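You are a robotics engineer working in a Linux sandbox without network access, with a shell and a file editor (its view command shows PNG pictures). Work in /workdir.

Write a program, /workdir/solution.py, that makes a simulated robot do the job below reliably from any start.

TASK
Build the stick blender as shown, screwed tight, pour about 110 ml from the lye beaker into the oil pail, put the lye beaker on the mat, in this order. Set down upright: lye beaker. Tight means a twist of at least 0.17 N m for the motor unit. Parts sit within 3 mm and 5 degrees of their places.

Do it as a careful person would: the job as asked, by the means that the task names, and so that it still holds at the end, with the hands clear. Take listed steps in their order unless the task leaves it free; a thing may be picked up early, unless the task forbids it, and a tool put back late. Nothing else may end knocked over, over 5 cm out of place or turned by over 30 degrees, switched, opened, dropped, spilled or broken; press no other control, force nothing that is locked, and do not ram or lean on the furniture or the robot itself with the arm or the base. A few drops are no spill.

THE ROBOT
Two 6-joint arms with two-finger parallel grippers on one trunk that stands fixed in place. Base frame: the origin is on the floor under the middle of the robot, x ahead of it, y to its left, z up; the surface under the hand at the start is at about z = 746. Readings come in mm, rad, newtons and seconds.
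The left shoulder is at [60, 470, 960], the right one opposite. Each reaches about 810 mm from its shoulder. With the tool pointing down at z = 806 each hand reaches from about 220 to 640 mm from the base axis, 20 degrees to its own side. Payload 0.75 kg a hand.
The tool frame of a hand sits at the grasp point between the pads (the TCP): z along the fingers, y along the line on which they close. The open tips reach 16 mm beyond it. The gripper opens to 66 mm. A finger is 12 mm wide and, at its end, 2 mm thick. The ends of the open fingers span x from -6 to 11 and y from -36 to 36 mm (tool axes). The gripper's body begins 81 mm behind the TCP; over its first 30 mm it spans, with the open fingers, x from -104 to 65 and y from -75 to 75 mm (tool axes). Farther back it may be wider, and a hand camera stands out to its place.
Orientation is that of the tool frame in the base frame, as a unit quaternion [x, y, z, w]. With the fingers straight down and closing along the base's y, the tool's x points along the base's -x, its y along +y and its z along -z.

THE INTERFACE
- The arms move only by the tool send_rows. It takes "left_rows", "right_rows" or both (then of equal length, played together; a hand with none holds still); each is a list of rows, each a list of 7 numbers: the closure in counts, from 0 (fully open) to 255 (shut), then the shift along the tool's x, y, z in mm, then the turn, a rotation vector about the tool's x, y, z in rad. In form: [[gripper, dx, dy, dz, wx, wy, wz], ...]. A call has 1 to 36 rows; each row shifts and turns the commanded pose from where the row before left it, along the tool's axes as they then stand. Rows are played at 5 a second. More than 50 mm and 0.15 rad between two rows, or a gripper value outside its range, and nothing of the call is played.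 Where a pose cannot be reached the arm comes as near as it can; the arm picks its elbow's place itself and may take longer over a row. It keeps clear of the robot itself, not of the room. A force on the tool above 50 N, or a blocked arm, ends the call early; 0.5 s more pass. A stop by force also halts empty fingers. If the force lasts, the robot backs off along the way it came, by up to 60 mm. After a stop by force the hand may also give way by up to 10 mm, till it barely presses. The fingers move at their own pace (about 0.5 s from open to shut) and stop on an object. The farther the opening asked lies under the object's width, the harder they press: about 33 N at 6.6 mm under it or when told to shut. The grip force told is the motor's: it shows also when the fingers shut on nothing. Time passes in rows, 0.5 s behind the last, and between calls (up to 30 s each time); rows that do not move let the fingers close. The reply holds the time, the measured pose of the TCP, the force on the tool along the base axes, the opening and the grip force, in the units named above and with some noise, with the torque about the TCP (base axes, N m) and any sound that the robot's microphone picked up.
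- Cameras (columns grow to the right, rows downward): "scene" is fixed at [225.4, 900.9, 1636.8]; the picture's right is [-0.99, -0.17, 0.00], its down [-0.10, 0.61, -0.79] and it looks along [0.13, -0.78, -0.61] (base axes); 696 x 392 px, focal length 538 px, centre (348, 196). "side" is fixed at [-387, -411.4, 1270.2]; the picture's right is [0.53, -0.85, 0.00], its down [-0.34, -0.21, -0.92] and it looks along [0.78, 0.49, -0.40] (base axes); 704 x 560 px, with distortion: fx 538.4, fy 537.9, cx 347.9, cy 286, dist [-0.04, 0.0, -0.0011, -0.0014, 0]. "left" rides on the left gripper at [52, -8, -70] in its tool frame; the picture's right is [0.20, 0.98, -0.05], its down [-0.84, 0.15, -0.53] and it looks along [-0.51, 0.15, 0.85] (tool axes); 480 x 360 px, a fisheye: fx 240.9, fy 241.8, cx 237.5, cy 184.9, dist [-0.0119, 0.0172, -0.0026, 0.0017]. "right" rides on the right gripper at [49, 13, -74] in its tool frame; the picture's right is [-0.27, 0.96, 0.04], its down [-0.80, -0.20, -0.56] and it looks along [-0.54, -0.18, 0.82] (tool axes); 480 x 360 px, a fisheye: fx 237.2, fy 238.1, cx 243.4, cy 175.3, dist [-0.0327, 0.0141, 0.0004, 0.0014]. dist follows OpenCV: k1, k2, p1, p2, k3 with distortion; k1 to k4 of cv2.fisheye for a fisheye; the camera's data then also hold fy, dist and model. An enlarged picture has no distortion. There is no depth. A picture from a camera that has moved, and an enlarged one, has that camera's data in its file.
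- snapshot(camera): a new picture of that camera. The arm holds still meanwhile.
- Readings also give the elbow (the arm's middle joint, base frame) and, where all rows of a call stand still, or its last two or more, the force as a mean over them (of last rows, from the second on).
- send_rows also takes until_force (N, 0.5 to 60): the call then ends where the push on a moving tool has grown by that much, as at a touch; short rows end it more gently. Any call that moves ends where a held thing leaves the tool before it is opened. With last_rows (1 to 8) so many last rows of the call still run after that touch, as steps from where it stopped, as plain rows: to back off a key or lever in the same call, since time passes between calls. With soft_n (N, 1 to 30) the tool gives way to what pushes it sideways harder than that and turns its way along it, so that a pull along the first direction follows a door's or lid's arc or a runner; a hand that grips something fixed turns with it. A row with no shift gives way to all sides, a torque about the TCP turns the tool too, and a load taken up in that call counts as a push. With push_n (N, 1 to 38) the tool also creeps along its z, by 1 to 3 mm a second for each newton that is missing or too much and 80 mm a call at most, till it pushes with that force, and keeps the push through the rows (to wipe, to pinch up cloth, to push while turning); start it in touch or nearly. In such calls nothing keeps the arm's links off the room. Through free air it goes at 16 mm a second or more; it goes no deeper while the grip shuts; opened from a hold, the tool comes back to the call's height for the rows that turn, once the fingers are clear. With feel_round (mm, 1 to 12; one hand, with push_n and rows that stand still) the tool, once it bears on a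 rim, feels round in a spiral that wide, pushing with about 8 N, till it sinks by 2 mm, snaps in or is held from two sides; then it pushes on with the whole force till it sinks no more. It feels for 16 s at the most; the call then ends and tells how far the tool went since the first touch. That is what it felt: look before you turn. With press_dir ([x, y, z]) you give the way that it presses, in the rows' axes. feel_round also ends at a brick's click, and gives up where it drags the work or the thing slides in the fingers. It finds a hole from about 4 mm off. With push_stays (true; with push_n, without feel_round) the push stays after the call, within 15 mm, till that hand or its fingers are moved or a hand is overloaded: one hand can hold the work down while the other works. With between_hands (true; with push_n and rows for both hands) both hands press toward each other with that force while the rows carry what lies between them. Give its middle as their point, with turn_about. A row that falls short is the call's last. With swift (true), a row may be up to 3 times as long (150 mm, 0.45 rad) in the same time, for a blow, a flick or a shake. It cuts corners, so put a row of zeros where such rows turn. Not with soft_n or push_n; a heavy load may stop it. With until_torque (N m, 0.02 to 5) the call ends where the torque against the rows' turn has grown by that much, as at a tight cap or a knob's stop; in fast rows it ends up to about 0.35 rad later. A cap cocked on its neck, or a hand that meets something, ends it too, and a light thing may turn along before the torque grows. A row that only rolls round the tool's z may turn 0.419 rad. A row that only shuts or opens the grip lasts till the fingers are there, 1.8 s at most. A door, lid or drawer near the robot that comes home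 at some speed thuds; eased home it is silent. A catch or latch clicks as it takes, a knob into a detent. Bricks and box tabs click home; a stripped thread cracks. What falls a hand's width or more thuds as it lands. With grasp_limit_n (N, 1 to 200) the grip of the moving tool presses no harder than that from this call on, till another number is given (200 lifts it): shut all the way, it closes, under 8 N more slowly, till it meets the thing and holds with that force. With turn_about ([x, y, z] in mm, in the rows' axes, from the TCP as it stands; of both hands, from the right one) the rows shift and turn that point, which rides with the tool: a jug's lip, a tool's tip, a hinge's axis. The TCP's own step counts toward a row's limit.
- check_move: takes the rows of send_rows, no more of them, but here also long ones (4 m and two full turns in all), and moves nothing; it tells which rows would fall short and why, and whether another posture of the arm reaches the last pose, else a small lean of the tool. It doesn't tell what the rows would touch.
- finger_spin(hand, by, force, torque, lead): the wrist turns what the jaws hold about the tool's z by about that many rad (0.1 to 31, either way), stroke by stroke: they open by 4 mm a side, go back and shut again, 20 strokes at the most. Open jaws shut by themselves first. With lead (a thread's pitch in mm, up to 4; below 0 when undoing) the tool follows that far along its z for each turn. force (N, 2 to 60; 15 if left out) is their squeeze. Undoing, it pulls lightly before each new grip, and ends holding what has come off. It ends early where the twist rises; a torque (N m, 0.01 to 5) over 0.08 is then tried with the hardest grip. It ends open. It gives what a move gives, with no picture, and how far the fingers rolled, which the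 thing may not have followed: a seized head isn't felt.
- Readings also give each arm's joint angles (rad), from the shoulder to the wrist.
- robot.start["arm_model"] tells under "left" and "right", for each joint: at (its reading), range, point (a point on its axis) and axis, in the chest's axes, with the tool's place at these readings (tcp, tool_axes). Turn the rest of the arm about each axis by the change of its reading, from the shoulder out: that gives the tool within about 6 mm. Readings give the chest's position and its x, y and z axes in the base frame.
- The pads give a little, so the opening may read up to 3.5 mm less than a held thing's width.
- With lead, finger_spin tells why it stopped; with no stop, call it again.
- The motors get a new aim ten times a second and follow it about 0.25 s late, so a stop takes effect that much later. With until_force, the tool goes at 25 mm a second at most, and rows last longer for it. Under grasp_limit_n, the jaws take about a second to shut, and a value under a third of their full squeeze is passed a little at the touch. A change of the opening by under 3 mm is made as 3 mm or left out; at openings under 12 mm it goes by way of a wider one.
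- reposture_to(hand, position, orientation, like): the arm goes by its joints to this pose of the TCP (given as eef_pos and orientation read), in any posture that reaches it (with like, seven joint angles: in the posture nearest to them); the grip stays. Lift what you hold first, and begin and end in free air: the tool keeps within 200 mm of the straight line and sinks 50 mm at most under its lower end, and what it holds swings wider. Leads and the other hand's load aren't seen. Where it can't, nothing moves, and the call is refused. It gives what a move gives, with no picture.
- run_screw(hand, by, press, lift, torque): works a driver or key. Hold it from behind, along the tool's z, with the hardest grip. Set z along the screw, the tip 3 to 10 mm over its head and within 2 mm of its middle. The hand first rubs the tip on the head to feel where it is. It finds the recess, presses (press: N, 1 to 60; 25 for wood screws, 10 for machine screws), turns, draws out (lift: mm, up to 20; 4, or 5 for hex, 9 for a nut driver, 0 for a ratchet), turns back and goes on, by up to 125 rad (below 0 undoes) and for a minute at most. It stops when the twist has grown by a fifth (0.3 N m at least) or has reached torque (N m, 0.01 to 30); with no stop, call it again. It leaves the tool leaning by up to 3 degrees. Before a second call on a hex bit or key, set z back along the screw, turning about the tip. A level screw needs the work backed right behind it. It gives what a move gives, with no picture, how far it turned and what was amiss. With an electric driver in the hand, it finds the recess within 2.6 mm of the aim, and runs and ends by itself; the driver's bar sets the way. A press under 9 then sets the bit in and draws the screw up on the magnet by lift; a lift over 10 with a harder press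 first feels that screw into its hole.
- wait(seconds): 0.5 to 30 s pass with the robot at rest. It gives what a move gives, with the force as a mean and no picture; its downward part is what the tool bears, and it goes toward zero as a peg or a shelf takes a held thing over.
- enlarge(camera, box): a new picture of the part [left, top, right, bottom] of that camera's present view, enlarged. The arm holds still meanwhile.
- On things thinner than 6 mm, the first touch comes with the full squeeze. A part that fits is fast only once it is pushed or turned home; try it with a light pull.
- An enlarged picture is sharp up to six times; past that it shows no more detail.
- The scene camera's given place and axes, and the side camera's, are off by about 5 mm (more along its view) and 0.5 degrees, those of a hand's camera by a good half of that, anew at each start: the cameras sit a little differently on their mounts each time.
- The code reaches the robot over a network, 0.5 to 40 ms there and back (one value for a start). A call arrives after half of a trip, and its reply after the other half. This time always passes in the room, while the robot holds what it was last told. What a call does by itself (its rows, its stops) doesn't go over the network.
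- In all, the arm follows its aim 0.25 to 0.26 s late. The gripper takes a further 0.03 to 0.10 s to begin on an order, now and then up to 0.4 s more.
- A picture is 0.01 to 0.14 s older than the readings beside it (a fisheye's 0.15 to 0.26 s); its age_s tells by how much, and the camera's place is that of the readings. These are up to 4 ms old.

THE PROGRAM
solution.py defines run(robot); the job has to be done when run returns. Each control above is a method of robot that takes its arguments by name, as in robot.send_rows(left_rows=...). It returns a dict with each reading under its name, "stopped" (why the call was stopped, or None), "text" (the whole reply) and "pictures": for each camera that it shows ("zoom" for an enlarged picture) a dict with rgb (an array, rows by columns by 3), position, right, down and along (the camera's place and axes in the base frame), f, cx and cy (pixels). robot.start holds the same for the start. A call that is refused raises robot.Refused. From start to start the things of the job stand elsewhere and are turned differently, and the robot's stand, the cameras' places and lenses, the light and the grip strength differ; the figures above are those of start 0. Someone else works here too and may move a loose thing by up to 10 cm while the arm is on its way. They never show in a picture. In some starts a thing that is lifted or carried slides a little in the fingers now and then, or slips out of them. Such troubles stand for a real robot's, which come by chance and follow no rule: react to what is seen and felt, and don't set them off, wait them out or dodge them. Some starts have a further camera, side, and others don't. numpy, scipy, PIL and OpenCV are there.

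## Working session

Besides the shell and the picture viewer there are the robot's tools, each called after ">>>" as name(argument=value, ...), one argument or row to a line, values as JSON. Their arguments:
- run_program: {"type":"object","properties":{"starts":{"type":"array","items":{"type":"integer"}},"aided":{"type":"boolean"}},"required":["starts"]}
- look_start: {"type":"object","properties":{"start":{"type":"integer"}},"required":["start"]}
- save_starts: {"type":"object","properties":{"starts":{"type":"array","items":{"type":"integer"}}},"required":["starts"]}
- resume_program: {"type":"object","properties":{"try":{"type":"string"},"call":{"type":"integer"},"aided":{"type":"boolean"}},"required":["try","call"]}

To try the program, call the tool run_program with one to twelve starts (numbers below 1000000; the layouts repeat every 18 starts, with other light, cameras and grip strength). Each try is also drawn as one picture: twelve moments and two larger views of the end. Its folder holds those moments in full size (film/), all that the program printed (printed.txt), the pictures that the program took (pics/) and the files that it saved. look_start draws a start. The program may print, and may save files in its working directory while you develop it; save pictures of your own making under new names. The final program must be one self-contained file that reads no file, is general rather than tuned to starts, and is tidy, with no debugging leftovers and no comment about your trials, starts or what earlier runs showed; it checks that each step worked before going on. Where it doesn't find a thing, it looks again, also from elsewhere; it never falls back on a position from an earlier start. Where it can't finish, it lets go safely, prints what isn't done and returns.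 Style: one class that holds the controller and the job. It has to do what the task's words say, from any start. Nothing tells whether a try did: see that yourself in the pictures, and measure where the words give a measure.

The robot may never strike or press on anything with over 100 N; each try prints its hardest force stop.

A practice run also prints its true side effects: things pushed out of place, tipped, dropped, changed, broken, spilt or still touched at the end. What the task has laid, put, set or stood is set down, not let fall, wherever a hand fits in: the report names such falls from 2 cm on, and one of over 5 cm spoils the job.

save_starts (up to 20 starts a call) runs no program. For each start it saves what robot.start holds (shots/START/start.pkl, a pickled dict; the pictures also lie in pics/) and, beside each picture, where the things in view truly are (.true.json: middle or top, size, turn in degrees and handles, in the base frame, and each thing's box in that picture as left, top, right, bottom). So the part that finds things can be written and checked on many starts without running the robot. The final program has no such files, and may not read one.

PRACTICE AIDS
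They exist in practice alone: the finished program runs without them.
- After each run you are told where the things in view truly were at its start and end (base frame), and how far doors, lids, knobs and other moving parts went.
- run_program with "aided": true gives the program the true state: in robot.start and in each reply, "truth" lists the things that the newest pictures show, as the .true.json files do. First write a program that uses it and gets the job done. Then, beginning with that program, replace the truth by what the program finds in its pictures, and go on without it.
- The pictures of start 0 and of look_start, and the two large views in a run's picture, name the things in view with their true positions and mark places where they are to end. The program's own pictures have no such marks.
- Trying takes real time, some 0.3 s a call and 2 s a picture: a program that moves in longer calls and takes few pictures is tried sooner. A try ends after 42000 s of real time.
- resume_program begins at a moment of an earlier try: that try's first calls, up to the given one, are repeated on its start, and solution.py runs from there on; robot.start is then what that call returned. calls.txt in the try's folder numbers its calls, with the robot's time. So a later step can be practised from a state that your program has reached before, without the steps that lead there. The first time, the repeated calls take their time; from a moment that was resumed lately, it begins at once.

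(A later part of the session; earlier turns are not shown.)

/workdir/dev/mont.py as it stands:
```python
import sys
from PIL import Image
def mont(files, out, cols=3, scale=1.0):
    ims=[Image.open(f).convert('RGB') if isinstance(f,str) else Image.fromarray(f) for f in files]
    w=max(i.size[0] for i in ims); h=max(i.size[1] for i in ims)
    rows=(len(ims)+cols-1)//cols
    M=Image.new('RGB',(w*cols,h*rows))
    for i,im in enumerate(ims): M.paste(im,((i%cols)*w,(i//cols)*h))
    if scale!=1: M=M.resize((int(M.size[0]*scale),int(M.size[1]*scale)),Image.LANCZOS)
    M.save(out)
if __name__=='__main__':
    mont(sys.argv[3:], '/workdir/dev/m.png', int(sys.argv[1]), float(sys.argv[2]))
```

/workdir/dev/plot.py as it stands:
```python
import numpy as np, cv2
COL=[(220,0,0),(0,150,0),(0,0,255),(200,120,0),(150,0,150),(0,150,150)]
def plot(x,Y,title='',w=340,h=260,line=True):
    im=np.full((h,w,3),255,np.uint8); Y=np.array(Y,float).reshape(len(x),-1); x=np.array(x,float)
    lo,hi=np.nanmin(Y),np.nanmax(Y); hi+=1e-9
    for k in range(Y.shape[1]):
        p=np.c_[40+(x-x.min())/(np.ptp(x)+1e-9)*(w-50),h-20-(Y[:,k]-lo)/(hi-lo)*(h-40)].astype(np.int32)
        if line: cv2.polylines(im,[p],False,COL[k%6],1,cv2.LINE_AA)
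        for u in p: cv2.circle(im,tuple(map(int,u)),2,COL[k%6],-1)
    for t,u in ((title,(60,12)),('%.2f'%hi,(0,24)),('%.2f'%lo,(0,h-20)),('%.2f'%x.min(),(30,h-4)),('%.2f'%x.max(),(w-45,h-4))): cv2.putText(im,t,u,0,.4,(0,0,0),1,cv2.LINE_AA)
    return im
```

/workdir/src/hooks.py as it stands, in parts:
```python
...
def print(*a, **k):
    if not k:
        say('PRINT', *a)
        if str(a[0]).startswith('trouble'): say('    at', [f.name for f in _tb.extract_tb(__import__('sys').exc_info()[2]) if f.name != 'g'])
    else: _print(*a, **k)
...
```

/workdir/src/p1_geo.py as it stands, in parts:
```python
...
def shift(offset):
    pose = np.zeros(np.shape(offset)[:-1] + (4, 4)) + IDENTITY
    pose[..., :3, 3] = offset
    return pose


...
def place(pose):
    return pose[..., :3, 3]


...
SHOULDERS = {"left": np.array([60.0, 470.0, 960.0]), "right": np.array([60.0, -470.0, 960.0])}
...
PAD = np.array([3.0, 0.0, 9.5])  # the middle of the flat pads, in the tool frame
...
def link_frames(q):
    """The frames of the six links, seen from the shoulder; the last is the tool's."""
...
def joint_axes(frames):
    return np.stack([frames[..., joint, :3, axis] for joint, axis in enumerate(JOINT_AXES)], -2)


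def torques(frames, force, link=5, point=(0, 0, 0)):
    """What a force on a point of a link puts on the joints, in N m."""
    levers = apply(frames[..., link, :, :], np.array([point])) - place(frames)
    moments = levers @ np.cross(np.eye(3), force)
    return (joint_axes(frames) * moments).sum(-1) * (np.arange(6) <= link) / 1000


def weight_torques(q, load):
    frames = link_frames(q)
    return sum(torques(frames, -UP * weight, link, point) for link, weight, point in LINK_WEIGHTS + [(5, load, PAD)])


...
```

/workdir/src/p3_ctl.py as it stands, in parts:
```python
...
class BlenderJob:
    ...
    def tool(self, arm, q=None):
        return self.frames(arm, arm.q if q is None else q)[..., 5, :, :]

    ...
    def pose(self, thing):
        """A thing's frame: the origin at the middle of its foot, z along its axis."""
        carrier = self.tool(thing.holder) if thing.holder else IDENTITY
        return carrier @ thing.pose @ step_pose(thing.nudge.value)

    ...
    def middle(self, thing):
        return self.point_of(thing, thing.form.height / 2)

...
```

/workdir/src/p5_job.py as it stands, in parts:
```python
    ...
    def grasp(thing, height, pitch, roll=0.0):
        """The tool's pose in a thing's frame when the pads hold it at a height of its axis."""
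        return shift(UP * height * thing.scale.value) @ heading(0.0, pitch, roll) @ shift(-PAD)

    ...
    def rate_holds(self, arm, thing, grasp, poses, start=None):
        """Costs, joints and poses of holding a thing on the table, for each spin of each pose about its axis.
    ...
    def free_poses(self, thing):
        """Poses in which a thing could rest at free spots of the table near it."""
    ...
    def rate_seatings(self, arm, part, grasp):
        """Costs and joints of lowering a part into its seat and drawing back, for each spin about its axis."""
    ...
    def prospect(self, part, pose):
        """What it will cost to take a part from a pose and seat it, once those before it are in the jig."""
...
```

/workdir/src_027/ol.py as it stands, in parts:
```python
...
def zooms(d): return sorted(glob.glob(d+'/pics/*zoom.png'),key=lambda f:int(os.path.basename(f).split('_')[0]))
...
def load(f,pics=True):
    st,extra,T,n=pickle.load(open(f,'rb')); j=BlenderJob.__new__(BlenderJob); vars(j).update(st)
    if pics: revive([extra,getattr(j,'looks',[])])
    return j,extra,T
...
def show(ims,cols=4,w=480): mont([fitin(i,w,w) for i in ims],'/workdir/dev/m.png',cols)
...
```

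```bash
cd /workdir/runs && cat > ../src/lg.sh <<'E'
# lg.sh run start from-pattern [n]
sed -n "/$3/,\$p" /workdir/runs/$1_start$2/log.txt | grep -v -E 'presence|still_in_place' | sed -E 's/ +[0-9]+s +/ /; s/ +/ /g; s/measure_held/mh/; s/ yaw [-0-9.]+//; s/\[ /[/g' | cut -c1-${W:-230} | head -${4:-40}
E
sh ../src/lg.sh 028 19 pour_lye; echo; sh ../src/lg.sh 028 23 '== coupling' 30; echo;  sh ../src/lg.sh 028 31 'survey' 6;  sh ../src/lg.sh 028 31 '== motor' 24
```

```text
635 pour_lye =========== 079_pour_lye.pkl
635 choose_grasp beaker margin 6.0 right cost 1.48 pitch 0.45 q [-0.23 0.52 2.05 -2.04 -1.3 0.52]
656 close_on True gap 53.8 
657 plan_pour 1.23 [0.35 0.87 0. ] 
669 mh 0.37 n=4 pad [-2.2 0.4 55.4] beaker [331. -220. 165.3] tilt 1.2 | true-est [-1.6 -2.3 -2.3] tilt 1 088 
682 pour tilt 53.2 (53.0) poured -24.2 fill 92.5 pics 222 true tilt 52 [{'n': 682}, {'n': 682}]
688 pour tilt 75.3 (75.0) poured 51.6 fill 84.5 pics 226 true tilt 74 [{'n': 688}, {'n': 688}]
694 pour tilt 80.3 (80.3) poured 68.0 fill 84.5 pics 230 true tilt 80 [{'n': 694}, {'n': 694}]
700 pour tilt 84.5 (84.5) poured 83.1 fill 88.5 pics 234 true tilt 84 [{'n': 700}, {'n': 700}]
706 pour tilt 90.0 (89.8) poured 88.6 fill 88.6 pics 238 true tilt 89 [{'n': 706}, {'n': 706}]
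708 PRINT poured 89 ml
708 put_beaker_on_mat =========== 095_put_beaker_on_mat.pkl
711 carry_over beaker [527. -363. 3.] 096
722 mh 0.30 n=4 pad [-0.2 -0.3 54.3] beaker [525.8 -363. 170.1] tilt 1.0 | true-est [0.2 -0. -3.1] tilt 1 099 
733 lower 2.6 
741 tidy_up =========== 103_tidy_up.pkl
747 PRINT all done
747 end cpu 63

243 mount =========== coupling 044_mount.pkl
243 choose_grasp coupling margin 6.0 left cost 0.63 pitch 1.10 q [-0.85 0.6 1.56 -0.51 1.09 1.91]
272 mh 0.60 n=4 pad [1.3 -0.2 14.9] coupling [444.9 73.8 219.2] tilt 0.6 | true-est [0.1 -0.2 -1.2] tilt 1 049 foot [1.7 0.2 40.6] 
278 mh 0.60 n=4 pad [1.2 -0.5 14.9] coupling [445.3 72.3 206.6] tilt 0.4 | true-est [-0.3 -0.7 -0.6] tilt 0 050 foot [2.2 -1.5 28.1] 
285 lower 7.9 
290 mh 0.59 n=4 pad [0.9 -0.3 15.3] coupling [445.1 70.1 186.1] tilt 1.1 | true-est [-0.1 -0.5 -1.1] tilt 1 051 foot [2.6 -4.2 7.3] 
296 mh 0.63 n=4 pad [1.1 -0.3 15. ] coupling [443.2 74.6 204.7] tilt 0.3 | true-est [-0.2 -0.1 -0.7] tilt 0 052 foot [0.2 1.1 26.2] 
304 lower 7.3 
309 mh 0.59 n=4 pad [0.8 -0.2 15.1] coupling [444.1 70.7 185.7] tilt 1.0 | true-est [-0.1 -0.1 -0.7] tilt 1 053 foot [1.3 -3.6 7. ] 
315 mh 0.62 n=4 pad [1.1 -0.1 14.9] coupling [441.4 74.3 206.6] tilt 0.2 | true-est [-0.4 -0.7 -0.6] tilt 0 054 foot [-1.6 0.8 28. ] 
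320 lower 8.4 
325 mh 0.58 n=4 pad [0.8 -0.2 15.4] coupling [442.8 71.9 186.4] tilt 0.5 | true-est [0.2 -0.3 -0.4] tilt 0 055 foot [-0.2 -2.2 7.6] 
334 click_home False 
343 check_seat 4.5 coupling [443.1 73.5 183.1] tilt 0.2 | true-est [-0.1 0.1 -1.1] tilt 1 056
343 PRINT trouble: the coupling is not fast; it is 4.5 mm above its seat
343 at ['attempt', 'mount']
343 tidy_up =========== 057_tidy_up.pkl
346 mount =========== coupling 058_mount.pkl
359 lower 0.6 
368 click_home False 
370 push_home False 
374 PRINT trouble: the coupling is not in its seat
374 at ['attempt', 'mount', 'check_seat']
374 tidy_up =========== 060_tidy_up.pkl
385 find coupling True 061
385 find_again coupling [375.6 105.4 10.4] tilt 0.0 | true-est [61.5 -32.8 171.6] tilt 36 
386 mount =========== coupling 062_mount.pkl
386 choose_grasp coupling margin -3.0 NONE
386 choose_grasp coupling margin -3.0 NONE
386 PRINT trouble: the coupling cannot be taken

88 survey errors [0.4 0.1 0.6 0.6 0.4 0.8 0.7 0.3]
88 survey scale 0.959 jig [433. 32.] clarity [0.72 0.64 0.68 0.5 0.6 0.65 0.55 0.47 0.68 0.31] 
88 mount =========== rod 020_mount.pkl
88 choose_grasp rod margin 6.0 left cost 0.29 pitch 0.90 q [-0.07 0.64 1.24 -0.67 1.4 1.85]
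120 mh 0.38 n=4 pad [0.1 0.9 105. ] rod [432.1 30.6 130.3] tilt 0.5 | true-est [0.9 -0.1 0.7] tilt 1 025 foot [-1. -2.1 37.8] 
126 mh 0.44 n=4 pad [-0.2 0.9 105.3] rod [433.1 32.1 110.9] tilt 0.5 | true-est [0. 0.4 0.1] tilt 1 026 foot [0.1 0.1 18.3] 
346 mount =========== motor 051_mount.pkl
346 choose_grasp motor margin 6.0 right cost 1.84 pitch 0.65 q [0.59 0.93 0.99 0.58 0.79 2.03]
370 find motor True 056
370 find_again motor [577.3 47.7 25.9] tilt 90.0 | true-est [-0.4 -0.7 0.1] tilt 90 
370 choose_grasp motor margin 6.0 right cost 4.03 pitch 0.80 q [0.71 0.94 1.09 -2.46 -0.39 -1.37]
398 !! send_rows stopped in row 3 (right hand): the force on the tool passed its limit at 50 N (the readings are from after the stop); the commanded pose is now the measured one ['stopped in row 3 (right hand): the force on the to
398 PRINT trouble: the right arm was stopped: stopped in row 3 (right hand): the force on the tool passed its limit at 50 N (the readings are from after the stop); the commanded pose is now the measured one
398 at ['attempt', 'mount', 'set_on', 'travel', 'go', 'follow', 'play']
398 tidy_up =========== 059_tidy_up.pkl
399 PRINT trouble: the motor cannot be set down
399 at ['attempt', 'tidy_up', 'carry_over']
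399 tidy_up =========== 061_tidy_up.pkl
400 PRINT trouble: the motor cannot be set down
400 at ['attempt', 'tidy_up', 'carry_over']
400 tidy_up =========== 063_tidy_up.pkl
401 PRINT trouble: the motor cannot be set down
401 at ['attempt', 'tidy_up', 'carry_over']
401 tidy_up =========== 065_tidy_up.pkl
402 PRINT trouble: the motor cannot be set down
402 at ['attempt', 'tidy_up', 'carry_over']
402 tidy_up =========== 067_tidy_up.pkl
403 PRINT trouble: the motor cannot be set down
403 at ['attempt', 'tidy_up', 'carry_over']
403 tidy_up =========== 069_tidy_up.pkl
```

```bash
cd /workdir/runs && sh ../src/lg.sh 028 33 '== coupling' 30; for s in 24 26; do sh ../src/lg.sh 028 $s '== motor' 14; done; for s in 19 24 26; do echo $s; sed -n '1p;35,44p' 028_start$s/screw.txt | cut -d' ' -f1-3,7-10 | tr '\n' '|'; done
```

```text
393 mount =========== coupling 047_mount.pkl
393 choose_grasp motor margin -3.0 NONE
393 choose_grasp coupling margin 6.0 left cost 0.56 pitch 1.10 q [-0.77 0.34 2. 0.64 0.8 -1.79]
426 mh 0.59 n=4 pad [1.4 0.3 18.8] coupling [447.8 21.3 227.3] tilt 0.6 | true-est [-0. -1.3 0.7] tilt 1 050 foot [0. -2.8 43.1] 
432 mh 0.61 n=4 pad [1.7 0.5 18.8] coupling [449. 23.1 213.8] tilt 0.2 | true-est [-0.3 -1. 1.2] tilt 1 051 foot [1.4 -1.1 29.6] 
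440 lower 6.9 
445 mh 0.57 n=4 pad [1.5 0.4 18.8] coupling [450.4 22.8 191.1] tilt 0.9 | true-est [0.3 -0.7 0.9] tilt 2 052 foot [3.1 -0.6 6.9] 
451 mh 0.59 n=4 pad [1.6 0.7 19. ] coupling [449. 22.6 211.7] tilt 0.7 | true-est [-0.3 -0.6 0.3] tilt 2 053 foot [1.4 -1.4 27.5] 
457 lower 6.8 
462 mh 0.56 n=4 pad [1.6 0.4 18.9] coupling [450.6 23.1 191.1] tilt 0.9 | true-est [0.1 -1. 0.9] tilt 2 054 foot [3.3 -0.3 6.9] 
468 mh 0.59 n=4 pad [1.6 0.6 18.7] coupling [449. 23. 212.2] tilt 0.4 | true-est [-0.3 -0.9 0.8] tilt 1 055 foot [1.2 -0.9 28. ] 
475 lower 7.0 
480 mh 0.53 n=4 pad [1.4 0.6 18.9] coupling [449.8 23.1 191. ] tilt 0.7 | true-est [-0.1 -1. 1. ] tilt 2 056 foot [2.4 -0.2 6.7] 
487 !! send_rows None ['heard: snap']
489 click_home True 
498 check_seat 0.4 coupling [448.1 24.1 184.6] tilt 0.4 | true-est [-0.4 -1. 0.4] tilt 2 057
501 mount =========== motor 058_mount.pkl
501 choose_grasp motor margin -3.0 NONE
501 choose_grasp motor margin -3.0 NONE
501 PRINT trouble: the motor cannot be taken
501 at ['attempt', 'mount', 'pick']
501 tidy_up =========== 059_tidy_up.pkl
502 mount =========== motor 060_mount.pkl
502 choose_grasp motor margin -3.0 NONE
502 choose_grasp motor margin -3.0 NONE
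502 PRINT trouble: the motor cannot be taken
502 at ['attempt', 'mount', 'pick']
502 tidy_up =========== 061_tidy_up.pkl
503 mount =========== motor 062_mount.pkl
503 choose_grasp motor margin -3.0 NONE
385 mount =========== motor 072_mount.pkl
385 choose_grasp motor margin 6.0 left cost 0.95 pitch 0.35 q [-0.2 0.42 1.82 -0.37 1.18 -0.71]
413 mh 0.52 n=4 pad [1.8 0.7 72.8] motor [425.6 -10.4 285. ] tilt 0.1 | true-est [0.1 -0.1 -1. ] tilt 0 077 foot [0.7 -1.1 70.6] 
419 mh 0.53 n=4 pad [1.7 0.6 73.1] motor [425.9 -10.6 270.4] tilt 0.5 | true-est [-0.1 -0.8 -0.4] tilt 1 078 foot [1.3 -1.3 56.1] 
428 settle took 9 [0.46 0.07 -0.33 0. -0. 0. ] [-1.22 0.74 1.04 1.18 1.38 -1.71]
438 lower 5.0 
443 mh 0.50 n=4 pad [1.2 0.3 73.2] motor [425.9 -9.8 219.4] tilt 0.1 | true-est [-0.1 -0.6 -0.4] tilt 0 079 foot [-0. 0.1 5. ] 
656 screw_tight False 080
664 check_seat 1.0 motor [425.6 -8.6 215.3] tilt 0.0 | true-est [0.2 -0.8 -0.3] tilt 0 081
664 PRINT trouble: the motor is not fast; it is 1.0 mm above its seat
664 at ['attempt', 'mount']
664 tidy_up =========== 082_tidy_up.pkl
667 mount =========== motor 083_mount.pkl
891 screw_tight False 084
318 mount =========== motor 053_mount.pkl
318 choose_grasp motor margin 6.0 left cost 0.77 pitch 0.20 q [-0.36 0.05 2.31 -0.24 0.76 -1.6 ]
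347 mh 0.61 n=4 pad [0.6 -0.2 73.2] motor [436.1 194.2 288.6] tilt 0.5 | true-est [-1.2 -0.4 0.4] tilt 0 058 foot [1.2 0.3 70.5] 
353 mh 0.65 n=4 pad [0.2 0. 73.3] motor [435.8 194.6 273.2] tilt 0.2 | true-est [-0.9 -0.7 -0.2] tilt 0 059 foot [1.1 0.2 55. ] 
364 lower 5.3 
369 mh 0.59 n=4 pad [0.3 -0.2 73.3] motor [434.9 194. 223.6] tilt 0.0 | true-est [-1. -0.2 0.4] tilt 0 060 foot [0.1 -0.1 5.3] 
506 screw_tight True 061
514 check_seat 0.5 motor [434.3 195. 218.7] tilt 0.2 | true-est [-1.4 0.9 0.3] tilt 0 062
516 mount =========== battery 063_mount.pkl
516 choose_grasp battery margin 6.0 left cost 0.34 pitch 0.60 q [0.12 0.68 1.62 -0.88 1.39 2.36]
546 mh 0.56 n=4 pad [0.6 -0.6 32.9] battery [437.9 197.3 344. ] tilt 0.7 | true-est [-1. 0.5 1. ] tilt 1 066 foot [4.2 2.2 44.1] 
552 mh 0.53 n=4 pad [0.7 -0.6 33.1] battery [437.1 195.3 327.2] tilt 0.4 | true-est [-1.2 0.5 0.8] tilt 0 067 foot [3.1 0. 27.2] 
558 lower 8.5 
563 mh 0.52 n=4 pad [0.8 -0.9 32.9] battery [435.8 194.5 308.8] tilt 1.3 | true-est [-0.9 0.3 0.2] tilt 1 068 foot [2. -1.4 8.9] 
19
10 0.00 0.35 shaft 122.0 rel 27.0|350 -0.02 0.40 shaft 113.0 rel 55.0|360 0.01 0.38 shaft 113.0 rel 45.0|370 0.05 0.41 shaft 113.0 rel 34.0|380 0.15 0.31 shaft 112.0 rel 25.0|390 0.14 0.27 shaft 112.0 rel 15.0|400 0.38 0.14 shaft 105.0 rel 13.0|410 0.61 0.35 shaft 95.0 rel 13.0|420 0.51 0.39 shaft 85.0 rel 13.0|24
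10 0.00 0.41 shaft -165.0 rel 344.0|350 0.08 0.43 shaft -170.0 rel 8.0|360 0.08 0.49 shaft -176.0 rel 4.0|370 0.08 0.53 shaft 175.0 rel 3.0|380 0.04 0.53 shaft 166.0 rel 2.0|390 0.09 0.53 shaft 156.0 rel 2.0|400 0.13 0.37 shaft 146.0 rel 2.0|410 0.09 0.48 shaft 136.0 rel 2.0|420 0.08 0.52 shaft 126.0 rel 2.0|430 0.09 0.54 shaft 116.0 rel 2.0|440 0.11 0.52 shaft 106.0 rel 2.0|26
10 0.00 0.26 shaft -169.0 rel 340.0|350 0.04 0.31 shaft -171.0 rel 3.0|360 -0.02 0.28 shaft -171.0 rel 353.0|370 0.00 0.23 shaft -171.0 rel 343.0|380 0.01 0.17 shaft -172.0 rel 334.0|390 0.03 0.10 shaft -172.0 rel 324.0|400 0.05 0.08 shaft -172.0 rel 314.0|410 0.07 0.27 shaft -172.0 rel 304.0|420 0.20 0.34 shaft -172.0 rel 294.0|430 0.24 0.44 shaft -179.0 rel 291.0|440 0.20 0.48 shaft 172.0 rel 290.0|
```

```bash
cd /workdir/src && sh lg.sh 028 26 '== battery' 60 | grep -v 'tidy' | cut -c1-150 | tail -n +7 | head -24; cat > cl.py <<'E'
from ol import *
def calls(run,s,a,b,hand,step=1,only=None):
    d=f'/workdir/runs/{run}_start{s}'; C=pickle.load(open(d+'/calls.pkl','rb')); j=load(glob.glob(d+'/st/*end.pkl')[0],False)[0]; arm=j.arms[hand]; arm.load=0
    for n,c,r,A in [c for c in C if a<=c[0]<=b and c[1]!='enlarge'][::step]:
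        q,aim=A[hand]; print(n,c[0],place(j.tool(arm,q)@shift(PAD)).round(1),'F',np.round(r[hand+'_contact_force']),'gap',r[hand+'_finger_gap'],*(('q',q,'aim-q',(1000*(aim-q)).round()) if only is None else ()))
if __name__=='__main__': calls(sys.argv[1],*map(int,sys.argv[2:5]),sys.argv[5],*map(int,sys.argv[6:]))
E
echo 23; python cl.py 028 23 316 335 left | sed -E 's/ +/ /g; s/q \[[^]]*\] aim/aim/'; echo 24;  python cl.py 028 24 540 565 left 2 0| sed -E 's/ +/ /g'; echo 19; grep -n screw_tight ../runs/028_start19/log.txt; grep 'grasp motor' ../runs/028_start19/log.txt;  python cl.py 027 32 415 450 left 3 0| sed -E 's/ +/ /g'; echo 26;  python cl.py 028 26 480 506 left 3 0| sed -E 's/ +/ /g'
```

```text
569 mh 0.52 n=4 pad [0.7 -0.5 33. ] battery [435.7 196.4 327.7] tilt 0.1 | true-est [-0.8 0.4 0.3] tilt 0 069 foot [1.6 1.2 27.7] 
577 lower 7.8 
582 mh 0.53 n=4 pad [0.7 -0.7 32.8] battery [435.6 193.6 308.1] tilt 1.2 | true-est [-0.6 0.2 -0.1] tilt 1 070 foot [1.1 -1.6 8.2] 
588 mh 0.52 n=4 pad [0.8 -0.6 32.9] battery [436.2 194.4 326. ] tilt 0.3 | true-est [-0.3 0.5 0. ] tilt 0 071 foot [2.3 -0.8 26. ] 
597 lower 7.6 
602 mh 0.52 n=4 pad [0.9 -0.8 32.7] battery [435.2 194.2 307.8] tilt 1.1 | true-est [-1.3 -0.3 0.2] tilt 1 072 foot [1. -1.4 7.9] 
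608 mh 0.54 n=4 pad [0.6 -0.8 33. ] battery [435. 196.3 326. ] tilt 0.2 | true-est [-1. 0.6 1. ] tilt 1 073 foot [0.8 1.1 26.1] 
618 lower 8.1 
623 mh 0.55 n=4 pad [0.7 -0.6 32.9] battery [433.8 193.9 308.2] tilt 0.5 | true-est [-0.8 -0. 0.8] tilt 0 074 foot [-0.2 -1.6 8.3] 
629 mh 0.57 n=4 pad [0.5 -0.8 32.9] battery [434.9 195.6 325.2] tilt 0.1 | true-est [-1. 0.2 0.8] tilt 0 075 foot [0.9 0.5 25.2] 
635 lower 8.0 
640 mh 0.51 n=4 pad [0.7 -0.7 32.8] battery [435.6 194.4 308.1] tilt 1.0 | true-est [-0.7 0.5 -0.1] tilt 1 076 foot [1.6 -1.1 8.2] 
646 mh 0.55 n=4 pad [0.3 -0.7 32.9] battery [433.4 194.4 328. ] tilt 0.3 | true-est [-0.5 0.5 1. ] tilt 0 077 foot [-0.7 -0.8 28. ] 
651 lower 7.9 
656 mh 0.51 n=4 pad [0.7 -0.6 32.8] battery [434.4 195.7 308.1] tilt 0.9 | true-est [-0.5 0.2 0.9] tilt 1 078 foot [0.5 0. 8.2] 
656 PRINT trouble: the battery does not go into its seat
656 at ['attempt', 'mount', 'set_on']
662 carry_over battery [490. 450. 0.] 080
674 lower -0.1 
680 mount =========== battery 081_mount.pkl
680 choose_grasp battery margin 6.0 left cost 0.34 pitch 0.60 q [0.36 0.74 1.49 -0.79 1.53 2.39]
708 mh 0.53 n=4 pad [1.1 -0.7 32.7] battery [438.3 196. 344.9] tilt 0.3 | true-est [-0.4 0.8 0.1] tilt 1 084 foot [4.4 1.1 45. ] 
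714 mh 0.57 n=4 pad [1.3 -0.4 32.8] battery [434.7 195. 327.2] tilt 0.2 | true-est [-0.8 -0.2 0.8] tilt 0 085 foot [0.7 -0.2 27.3] 
719 lower 7.5 
23
316 s [441.6 72.4 198.4] F [ 4. -2. 6.] gap 19.5 aim-q [-2. -6. 6. -1. -2. 4.]
317 s [441.6 72.7 194.8] F [ 3. -0. 4.] gap 19.5 aim-q [-1. -8. 7. 3. -3. 3.]
318 s [440.6 71.3 191.6] F [10. -6. 8.] gap 19.5 aim-q [ 1. -9. 3. 7. 1. -2.]
319 s [441.2 71.6 191.3] F [ 6. -5. 8.] gap 19.5 aim-q [ 1. -7. 9. 15. -5. -0.]
320 s [442.4 71.3 191.4] F [ 5. -5. 10.] gap 19.5 aim-q [-2. -4. 16. 12. -8. -4.]
321 w [442.4 71.3 191.4] F [ 6. -4. 11.] gap 19.5 aim-q [-2. -4. 16. 12. -8. -4.]
326 s [442.6 71.1 190.6] F [-2. 2. 13.] gap 19.5 aim-q [-0. 13. 12. 14. -1. -2.]
327 s [442.9 71.6 189. ] F [-6. 5. 16.] gap 19.5 aim-q [ 1. 22. 17. 12. -2. -3.]
328 s [442.7 71.3 188.8] F [12. -9. 15.] gap 19.5 aim-q [-0. -5. 22. 12. -4. 3.]
329 s [442.4 71.7 188.8] F [ 3. -1. 15.] gap 19.5 aim-q [ 2. 6. 19. 18. -1. -2.]
330 s [444.4 70.2 188.3] F [-15. 12. 20.] gap 19.5 aim-q [ 1. 43. 20. 24. -5. -5.]
331 s [443.3 72. 187.9] F [11. -7. 24.] gap 19.5 aim-q [-2. 20. 26. 26. -1. -2.]
332 s [442.9 72.2 188. ] F [13. -9. 27.] gap 19.5 aim-q [-2. 30. 25. 29. 1. -9.]
333 s [444.2 70.5 188. ] F [-12. 11. 14.] gap 19.5 aim-q [-2. 26. 8. 16. -1. -4.]
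334 s [442.9 72. 187.8] F [ 17. -12. 0.] gap 19.5 aim-q [ -2. -48. 10. 2. -1. 3.]
335 s [442.9 72.1 187.8] F [ 17. -13. 1.] gap 19.5 aim-q [ -1. -46. 7. 7. 2. -1.]
24
540 s [425.9 -9.8 226.9] F [ 6. -11. 13.] gap 54.8
543 s [425.4 -7.6 227.1] F [ 8. -12. -2.] gap 54.8
545 s [428.6 -9.4 226.5] F [-5. 18. 1.] gap 65.6
547 s [426.7 -9.7 229.5] F [ 6. -16. -5.] gap 65.6
549 s [427.5 -9.1 225.8] F [-5. 12. 1.] gap 65.6
551 s [426.8 -9.7 227. ] F [ 4. -16. -4.] gap 65.6
553 s [427.2 -9.6 228.4] F [ 3. -8. 1.] gap 55.2
555 w [427.2 -9.6 228.4] F [ 3. -8. 0.] gap 54.8
557 w [426.4 -10.1 228.2] F [ 4. -13. 15.] gap 54.8
560 w [426.7 -10.1 228.4] F [ 4. -12. 14.] gap 54.8
563 w [427.2 -10.1 228.4] F [ 4. -10. 15.] gap 54.8
19
67:555  672s   screw_tight True 068
323  435s   choose_grasp motor margin 6.0 left cost 1.11 pitch 0.05 q [-0.27 -0.05  2.49  0.    0.72  1.59]
372  487s   choose_grasp motor margin 6.0 left cost 0.89 pitch 0.05 q [-0.4   0.51  1.62 -0.02  1.02  1.93]
389  502s   choose_grasp motor margin 6.0 left cost 0.89 pitch 0.05 q [-0.4   0.52  1.6  -0.02  1.03  1.93]
415 s [454.6 242.5 203.3] F [-6. 2. 28.] gap 50.4
419 s [454.3 242.5 202.9] F [-4. -2. 24.] gap 50.4
423 w [453.9 242.5 202.6] F [-4. -3. 24.] gap 50.4
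428 s [453.4 243. 203.1] F [ 3. -1. 6.] gap 50.4
431 s [455.4 242.8 205.4] F [-1. -0. -8.] gap 66.1
434 s [455.7 242.8 207.1] F [-1. 2. 0.] gap 50.8
437 s [453.7 243.5 206.4] F [ 6. -7. 10.] gap 50.4
441 w [453.5 243.4 206.4] F [ 6. -7. 12.] gap 50.4
446 s [453.1 243.6 207. ] F [ 9. -7. 10.] gap 50.4
450 w [455.4 242.5 206.2] F [-3. -1. 25.] gap 50.4
26
480 s [436. 193.6 232.6] F [-1. -1. -8.] gap 66.1
483 s [437.1 194.1 233.9] F [ 1. -0. -2.] gap 56.6
486 w [436. 194. 233.6] F [ 5. -8. 12.] gap 56.6
491 s [434.7 194. 234. ] F [ 9. -8. 14.] gap 56.6
495 w [435.3 193.5 233.6] F [ 4. -3. 26.] gap 56.6
500 s [434.3 194.3 233.5] F [-6. -1. 23.] gap 56.6
504 w [434.3 194. 233.6] F [-7. -1. 23.] gap 56.6
```

```bash
cd /workdir/src && python cl.py 028 31 388 400 right | sed -E 's/ +/ /g'; rm -f ../dev/m.png; ls ../runs/028_start31/film | tail -4; python - <<'E'
from ol import *
ims=[]
for s in (31,33):
    F=sorted(glob.glob(f'/workdir/runs/028_start{s}/film/*.png')); ims+=[np.array(Image.open(f).convert('RGB')) for f in F[-2:]]
show(ims,2,800)
E
```

```text
388 s [577.6 41.3 24.8] F [-16. -13. 6.] gap 66.0 q [ 0.72 1.18 0.82 -2.54 -0.41 -1.28] aim-q [ -2. -11. -4. 8. -1. -5.]
389 s [576.9 42.8 27.1] F [ 18. 14. -10.] gap 66.0 q [ 0.72 1.17 0.83 -2.52 -0.41 -1.3 ] aim-q [ -2. -55. -2. -16. 3. 15.]
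390 s [576.7 42.4 27.3] F [ 17. 14. -10.] gap 66.0 q [ 0.72 1.17 0.83 -2.51 -0.41 -1.31] aim-q [ -2. -54. -4. -13. 2. 14.]
391 s [576.4 40.6 27.1] F [ 13. 8. -10.] gap 66.0 q [ 0.72 1.17 0.84 -2.53 -0.4 -1.3 ] aim-q [ -3. -48. -14. -3. -8. 11.]
392 s [575.5 40.4 26.1] F [ 6. 5. -8.] gap 60.0 q [ 0.72 1.17 0.84 -2.53 -0.41 -1.29] aim-q [ -2. -48. -14. -1. -3. 6.]
393 s [575.2 41.3 26.5] F [ 18. 14. -10.] gap 54.0 q [ 0.72 1.17 0.85 -2.51 -0.4 -1.32] aim-q [ -3. -48. -17. -24. -8. 27.]
394 s [574.9 41. 26.6] F [ 8. 7. -3.] gap 51.0 q [ 0.72 1.16 0.85 -2.51 -0.4 -1.32] aim-q [ -3. -47. -19. -24. -8. 27.]
395 s [574.9 41. 26.6] F [10. 8. -4.] gap 50.9 q [ 0.72 1.16 0.85 -2.51 -0.4 -1.32] aim-q [ -3. -47. -19. -24. -8. 27.]
396 w [574.9 41. 26.6] F [ 9. 8. -4.] gap 50.9 q [ 0.72 1.16 0.85 -2.51 -0.4 -1.32] aim-q [ -3. -47. -19. -24. -8. 27.]
397 s [569.1 34.9 27.8] F [ 26. 22. -26.] gap 50.9 q [ 0.72 1.14 0.86 -2.6 -0.46 -1.2 ] aim-q [ -3. -127. -9. -7. -4. -1.]
398 s [571.1 34.8 30. ] F [ 4. 2. -3.] gap 50.9 q [ 0.72 1.14 0.86 -2.58 -0.46 -1.2 ] aim-q [-186. -389. -165. 885. 140. 370.]
399 w [570.9 34.8 29.6] F [ 2. 3. -2.] gap 50.9 q [ 0.72 1.14 0.86 -2.58 -0.46 -1.2 ] aim-q [-0. -0. -0. 1. 0. 2.]
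400 w [570.9 34.8 29.6] F [ 3. 2. -2.] gap 50.9 q [ 0.72 1.14 0.86 -2.58 -0.46 -1.2 ] aim-q [-0. -0. -0. 1. 0. 2.]
08_282s.png
09_354s.png
10_417s.png
11_489s.png
```

View /workdir/dev/m.png

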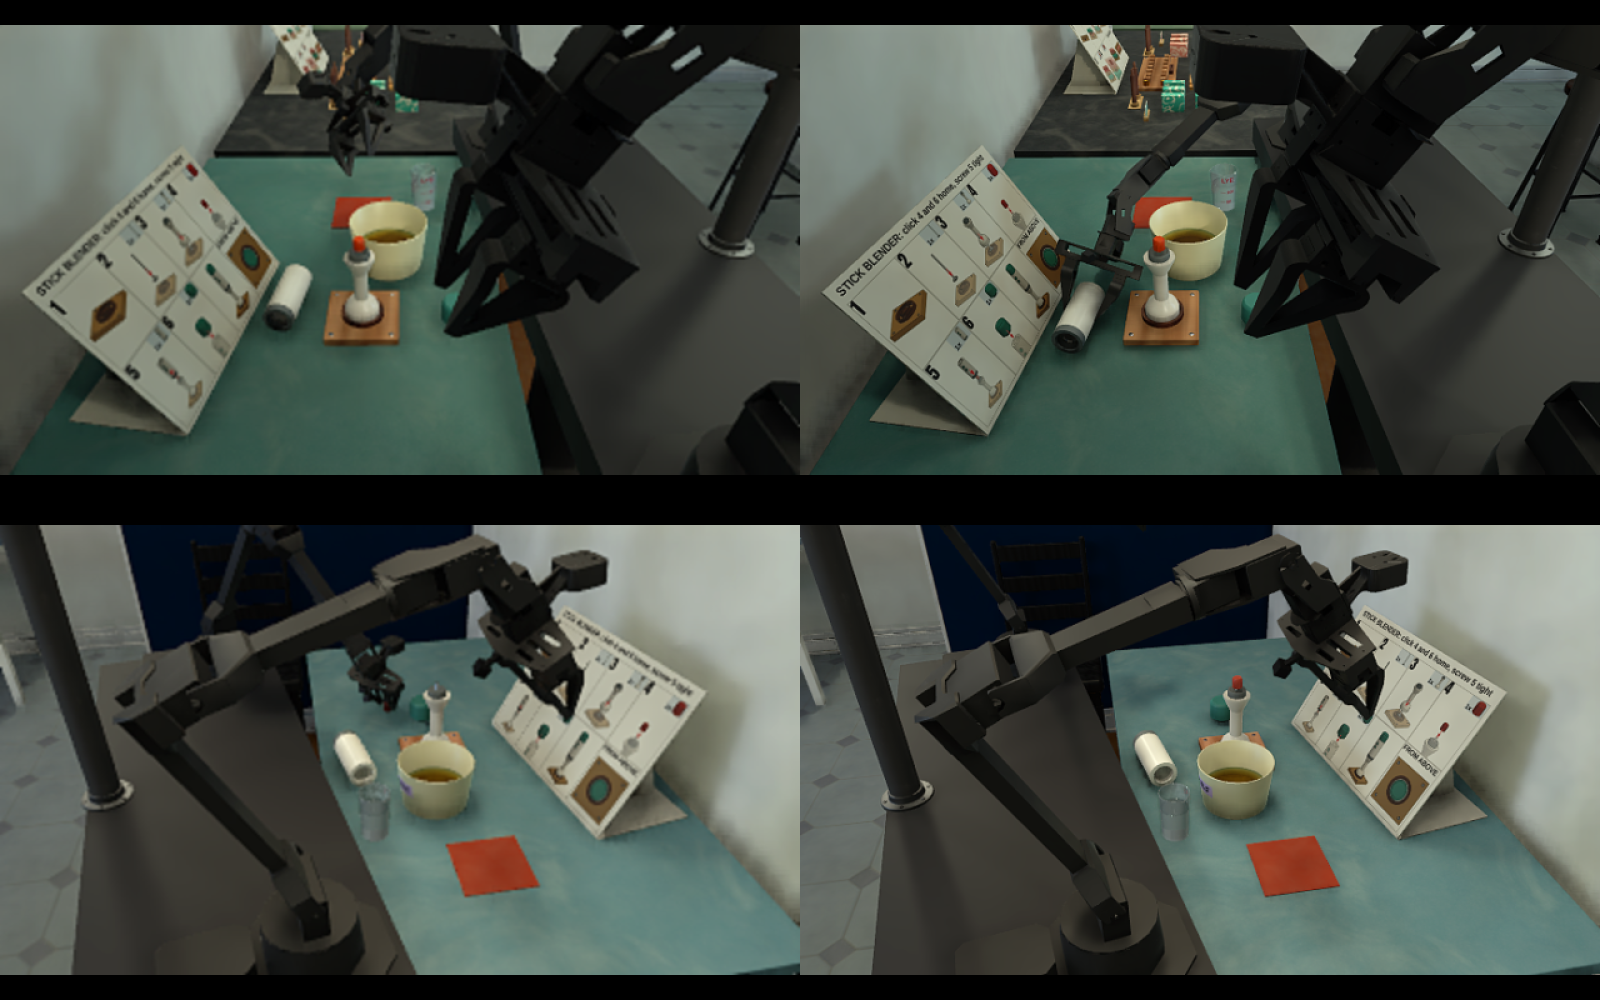

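```bash
cd /workdir/src && python cl.py 028 23 357 369 left | sed -E 's/ +/ /g; s/q \[[^]]*\] aim/aim/'; grep -h -A1 -E 'lower' ../runs/028_start{19,24}/log.txt | grep -E -B1 'battery|coupling' | sed -E 's/.*(lower.*|foot.*)/\1/' | tr '\n' ' '; cat > t.py <<'E'
from ol import *
R=[]
for d in glob.glob('/workdir/runs/028_start*'):
    C=pickle.load(open(d+'/calls.pkl','rb'))
    for a,b in zip(C,C[1:]):
        for h in SHOULDERS:
            q,aim=b[3][h]; gap=b[2][h+'_finger_gap']
            if b[1]=='send_rows' and q[1]-a[3][h][0][1]<-.015 and not b[2]['stopped']:
                fr=link_frames(q); tau=torques(fr,np.array(b[2][h+'_contact_force']))+joint_axes(fr)@b[2][h+'_ft_torque']
                R.append((weight_torques(q,0)[1],weight_torques(q,3.5)[1],tau[1],1000*(aim-q)[1],gap,q[2],norm(b[2][h+'_contact_force']),int(d[-2:])))
R=np.array(R); print(); print(R[np.argsort(R[:,2]-R[:,0])[:12]].round(1))
j,_,T=load('/workdir/runs/028_start33/st/058_mount.pkl',False); t=j.things['motor']; print(j.pose(t)[:3,2:].T,t.scale.value)
for j.margin in (6,-3):
  for a in j.arms.values():
      for roll in (0,np.pi):
        r=[]
        for p in np.arange(-1.05,1.21,.15):
            c=j.rate_holds(a,t,j.grasp(t,69,p,roll),j.pose(t))[0].min()
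            if c<99: r.append('%.2f%s'%(p,'' if j.rate_seatings(a,t,j.grasp(t,69,p,roll))[0].min()<99 else 'x'))
        print(j.margin,a.name[0]+'R'*(roll>0)+':'+','.join(r))
P=j.free_poses(t); print(place(P[:8]).round()); print([round(j.prospect(t,p),1) for p in P])
E
python t.py; sh lg.sh 028 33 survey 12 | cut -c1-150
```

```text
357 s [441.4 74. 201.7] F [ 2. -3. 5.] gap 0.0 aim-q [ -1. -10. 10. 9. -9. -1.]
358 s [442.3 72.8 201.8] F [ 6. -6. 10.] gap 0.0 aim-q [ 4. -8. 15. 9. -8. -3.]
359 s [443.7 72.2 201.9] F [ 9. -10. 16.] gap 0.0 aim-q [ 3. -4. 17. 8. -4. -8.]
360 s [444. 71.9 200.3] F [ 0. -1. 11.] gap 0.0 aim-q [ 2. 12. 11. 7. 3. -5.]
361 s [443.9 71.9 199.4] F [ 0. -2. 16.] gap 0.0 aim-q [ 2. 23. 18. 6. 7. -8.]
362 s [443.8 71.9 199. ] F [-1. 0. 18.] gap 0.0 aim-q [ 2. 34. 21. 7. 8. -6.]
363 s [441.8 70.1 198.7] F [ 1. -3. 22.] gap 0.0 aim-q [ 1. 42. 24. 9. 8. -4.]
364 s [441.5 70.2 198.6] F [-2. -1. 26.] gap 0.0 aim-q [ 7. 50. 27. 6. 7. -2.]
365 s [441.2 70. 198.6] F [ 1. -5. 31.] gap 0.0 aim-q [ 7. 59. 30. 8. 3. -6.]
366 s [441. 69.1 198.7] F [-5. 3. 30.] gap 0.0 aim-q [ 7. 67. 31. 11. 8. -10.]
367 s [441.3 69.3 198.6] F [ 1. -2. 21.] gap 0.0 aim-q [ 7. 29. 21. 12. 6. -8.]
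368 s [443.9 70.3 199. ] F [ 0. -2. 5.] gap 0.0 aim-q [ 4. -11. -3. 9. 2. -6.]
369 s [438.8 74. 263.8] F [-3. 0. -8.] gap 0.0 aim-q [ -2. -45. -8. 5. 1. -4.]
lower 8.3  foot [ 1.7 -2.6  8. ]  -- lower 7.4  foot [ 2.4 -0.4  6.9]  -- lower 0.7  foot [0.5 0.4 0.9]  -- lower 7.7  foot [1.8 2.6 7.4]  -- lower 8.2  foot [0.9 1.5 8.1]  178 survey errors [0.2 0.4 0.3 401.5 293.2 0.2 0.2 0.2]
178 survey scale 1.078 jig [447. 23.] clarity [0.73 0.64 0.69 0.4 0.35 0.45 0.54 0.7 0.36 0.65] 
178 mount =========== rod 021_mount.pkl
178 choose_grasp motor margin -3.0 NONE
178 choose_grasp rod margin 6.0 left cost 0.31 pitch 0.90 q [-0.79 0.7 1.02 0.07 0.75 -0.16]
213 mh 0.59 n=4 pad [1. -0.1 124.3] rod [443.9 25.9 142.4] tilt 2.4 | true-est [-0.2 -0.8 0.6] tilt 3 028 foot [-4.1 5.8 37.9] 
219 mh 0.63 n=4 pad [0.9 -0.3 124.3] rod [445.7 23.5 125.3] tilt 0.5 | true-est [-0. -0.5 0.7] tilt 1 029 foot [-2.3 0.7 20.7] 
227 lower 0.2 
232 mh 0.56 n=4 pad [0.9 -0.3 124.2] rod [448.2 21.9 104.9] tilt 0.7 | true-est [0.5 -0.9 0.1] tilt 1 030 foot [0.1 -0.5 0.4] 
241 check_seat 0.2 rod [447.6 23.2 104.8] tilt 0.2 | true-est [0.1 -1.1 0.2] tilt 0 031
244 mount =========== shaft 032_mount.pkl
244 choose_grasp motor margin -3.0 NONETraceback (most recent call last):
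  File "/workdir/src/t.py", line 7, in <module>
    q,aim=b[3][h]; gap=b[2][h+'_finger_gap']
                       ~~~~^^^^^^^^^^^^^^^^^
KeyError: 'left_finger_gap'
```

```bash
cd /workdir/src && head -12 ../runs/028_start33/log.txt | cut -c1-120; cat > t.py <<'E'
from ol import *
R=[]
for d in glob.glob('/workdir/runs/028_start*'):
    C=pickle.load(open(d+'/calls.pkl','rb'))
    for a,b in zip(C,C[1:]):
        for h in SHOULDERS:
            q,aim=b[3][h]
            if b[1]=='send_rows' and q[1]-a[3][h][0][1]<-.015 and not b[2]['stopped']:
                fr=link_frames(q); tau=torques(fr,np.array(b[2][h+'_contact_force']))+joint_axes(fr)@b[2][h+'_ft_torque']
                R.append((weight_torques(q,0)[1],weight_torques(q,3.5)[1],tau[1],1000*(aim-q)[1],b[2][h+'_finger_gap'],q[2],norm(b[2][h+'_contact_force']),int(d[-2:])))
R=np.array(R); print(); print(R[np.argsort(-R[:,2]-R[:,0])[:10]].round(1))
ims=[]
for f in sorted(glob.glob('/workdir/runs/028_start33/st/*_find.pkl')):
    j,(t,L,A),T=load(f,False); print(f[-12:],t.name,j.kit_scale.value,j.table.value,[(n,j.middle(x).round().tolist()) for n,x in j.things.items()][-1:])
E
python t.py
```

```text
86  160s   find shaft False 004
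178  283s survey errors [  0.2   0.4   0.3 401.5 293.2   0.2   0.2   0.2]
178  283s   survey scale 1.078 jig [447.  23.] clarity [0.73 0.64 0.69 0.4  0.35 0.45 0.54 0.7  0.36 0.65] 
178  283s mount =========== rod 021_mount.pkl
178  286s   choose_grasp motor margin -3.0 NONE
178  286s   choose_grasp rod margin 6.0 left cost 0.31 pitch 0.90 q [-0.79  0.7   1.02  0.07  0.75 -0.16]
184  296s   presence rod 0.52/0.54 n=3 024
191  300s   presence rod 0.60/0.54 n=3 027
191  300s   still_in_place rod [549.8 -10.7  78.7] tilt 0.0 | true-est [-1.2 -1.2  0.3] tilt 0 yaw 59.0 
213  327s   measure_held 0.59 n=4 pad [  1.   -0.1 124.3] rod [443.9  25.9 142.4] tilt 2.4 | true-est [-0.2 -0.8  0.6] t
219  331s   measure_held 0.63 n=4 pad [  0.9  -0.3 124.3] rod [445.7  23.5 125.3] tilt 0.5 | true-est [-0.  -0.5  0.7] t
227  341s   lower 0.2 

[[   9.5   11.9   11.  -126.9   50.9    0.9   43.1   31. ]
 [   9.1   11.5    4.8  -70.5    7.4    0.9    7.9   33. ]
 [   8.8   11.     4.6  -51.5   18.4    0.9    8.3   24. ]
 [   8.6   10.8    4.6  -51.8   17.1    1.     8.    19. ]
 [   8.5   10.5    4.6  -50.     7.     1.     9.3   23. ]
 [   8.7   11.     4.   -52.9   66.1    0.9    7.    26. ]
 [   8.7   11.     3.9  -50.    66.1    1.     6.1   26. ]
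 [   8.8   11.2    3.8  -50.4   66.     0.9    5.9   31. ]
 [   8.8   10.7    3.6  -47.3   65.6    0.8    6.8   24. ]
 [   8.3   10.7    4.   -69.     7.6    0.8    6.6   33. ]]
001_find.pkl jig [1.] [751.35] [('pail', [388.0, -117.0, 48.0])]
002_find.pkl mat [1.03] [751.28] [('jig', [451.0, 24.0, 14.0])]
003_find.pkl leaflet [1.03] [751.28] [('mat', [406.0, -323.0, 2.0])]
004_find.pkl shaft [1.03] [751.28] [('leaflet', [693.0, -88.0, 129.0])]
005_find.pkl motor [1.03] [751.28] [('leaflet', [693.0, -88.0, 129.0])]
006_find.pkl battery [1.04] [749.77] [('motor', [643.0, -105.0, 28.0])]
007_find.pkl rod [1.04] [749.77] [('battery', [269.0, -8.0, 28.0])]
008_find.pkl coupling [1.04] [749.77] [('rod', [551.0, -12.0, 76.0])]
009_find.pkl beaker [1.04] [749.77] [('coupling', [422.0, 261.0, 10.0])]
010_find.pkl shaft [1.06] [748.73] [('beaker', [246.0, -173.0, 48.0])]
```

```bash
cd /workdir/src && rm -f ../dev/m.png; sed -n 1,12p ../dev/plot.py | cut -c1-200; cat > t.py <<'E'
from ol import *
d='/workdir/runs/028_start19'; Zs=zooms(d); ims=[]
for n in (214,218,222,234):
    for k in range(4):
        ims.append(np.array(Image.open(Zs[n+k]).convert('RGB')))
show(ims[:4]+ims[4:8]+ims[12:],4,480)
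E
python t.py
```

```text
import numpy as np, cv2
COL=[(220,0,0),(0,150,0),(0,0,255),(200,120,0),(150,0,150),(0,150,150)]
def plot(x,Y,title='',w=340,h=260,line=True):
    im=np.full((h,w,3),255,np.uint8); Y=np.array(Y,float).reshape(len(x),-1); x=np.array(x,float)
    lo,hi=np.nanmin(Y),np.nanmax(Y); hi+=1e-9
    for k in range(Y.shape[1]):
        p=np.c_[40+(x-x.min())/(np.ptp(x)+1e-9)*(w-50),h-20-(Y[:,k]-lo)/(hi-lo)*(h-40)].astype(np.int32)
        if line: cv2.polylines(im,[p],False,COL[k%6],1,cv2.LINE_AA)
        for u in p: cv2.circle(im,tuple(map(int,u)),2,COL[k%6],-1)
    for t,u in ((title,(60,12)),('%.2f'%hi,(0,24)),('%.2f'%lo,(0,h-20)),('%.2f'%x.min(),(30,h-4)),('%.2f'%x.max(),(w-45,h-4))): cv2.putText(im,t,u,0,.4,(0,0,0),1,cv2.LINE_AA)
    return im
```

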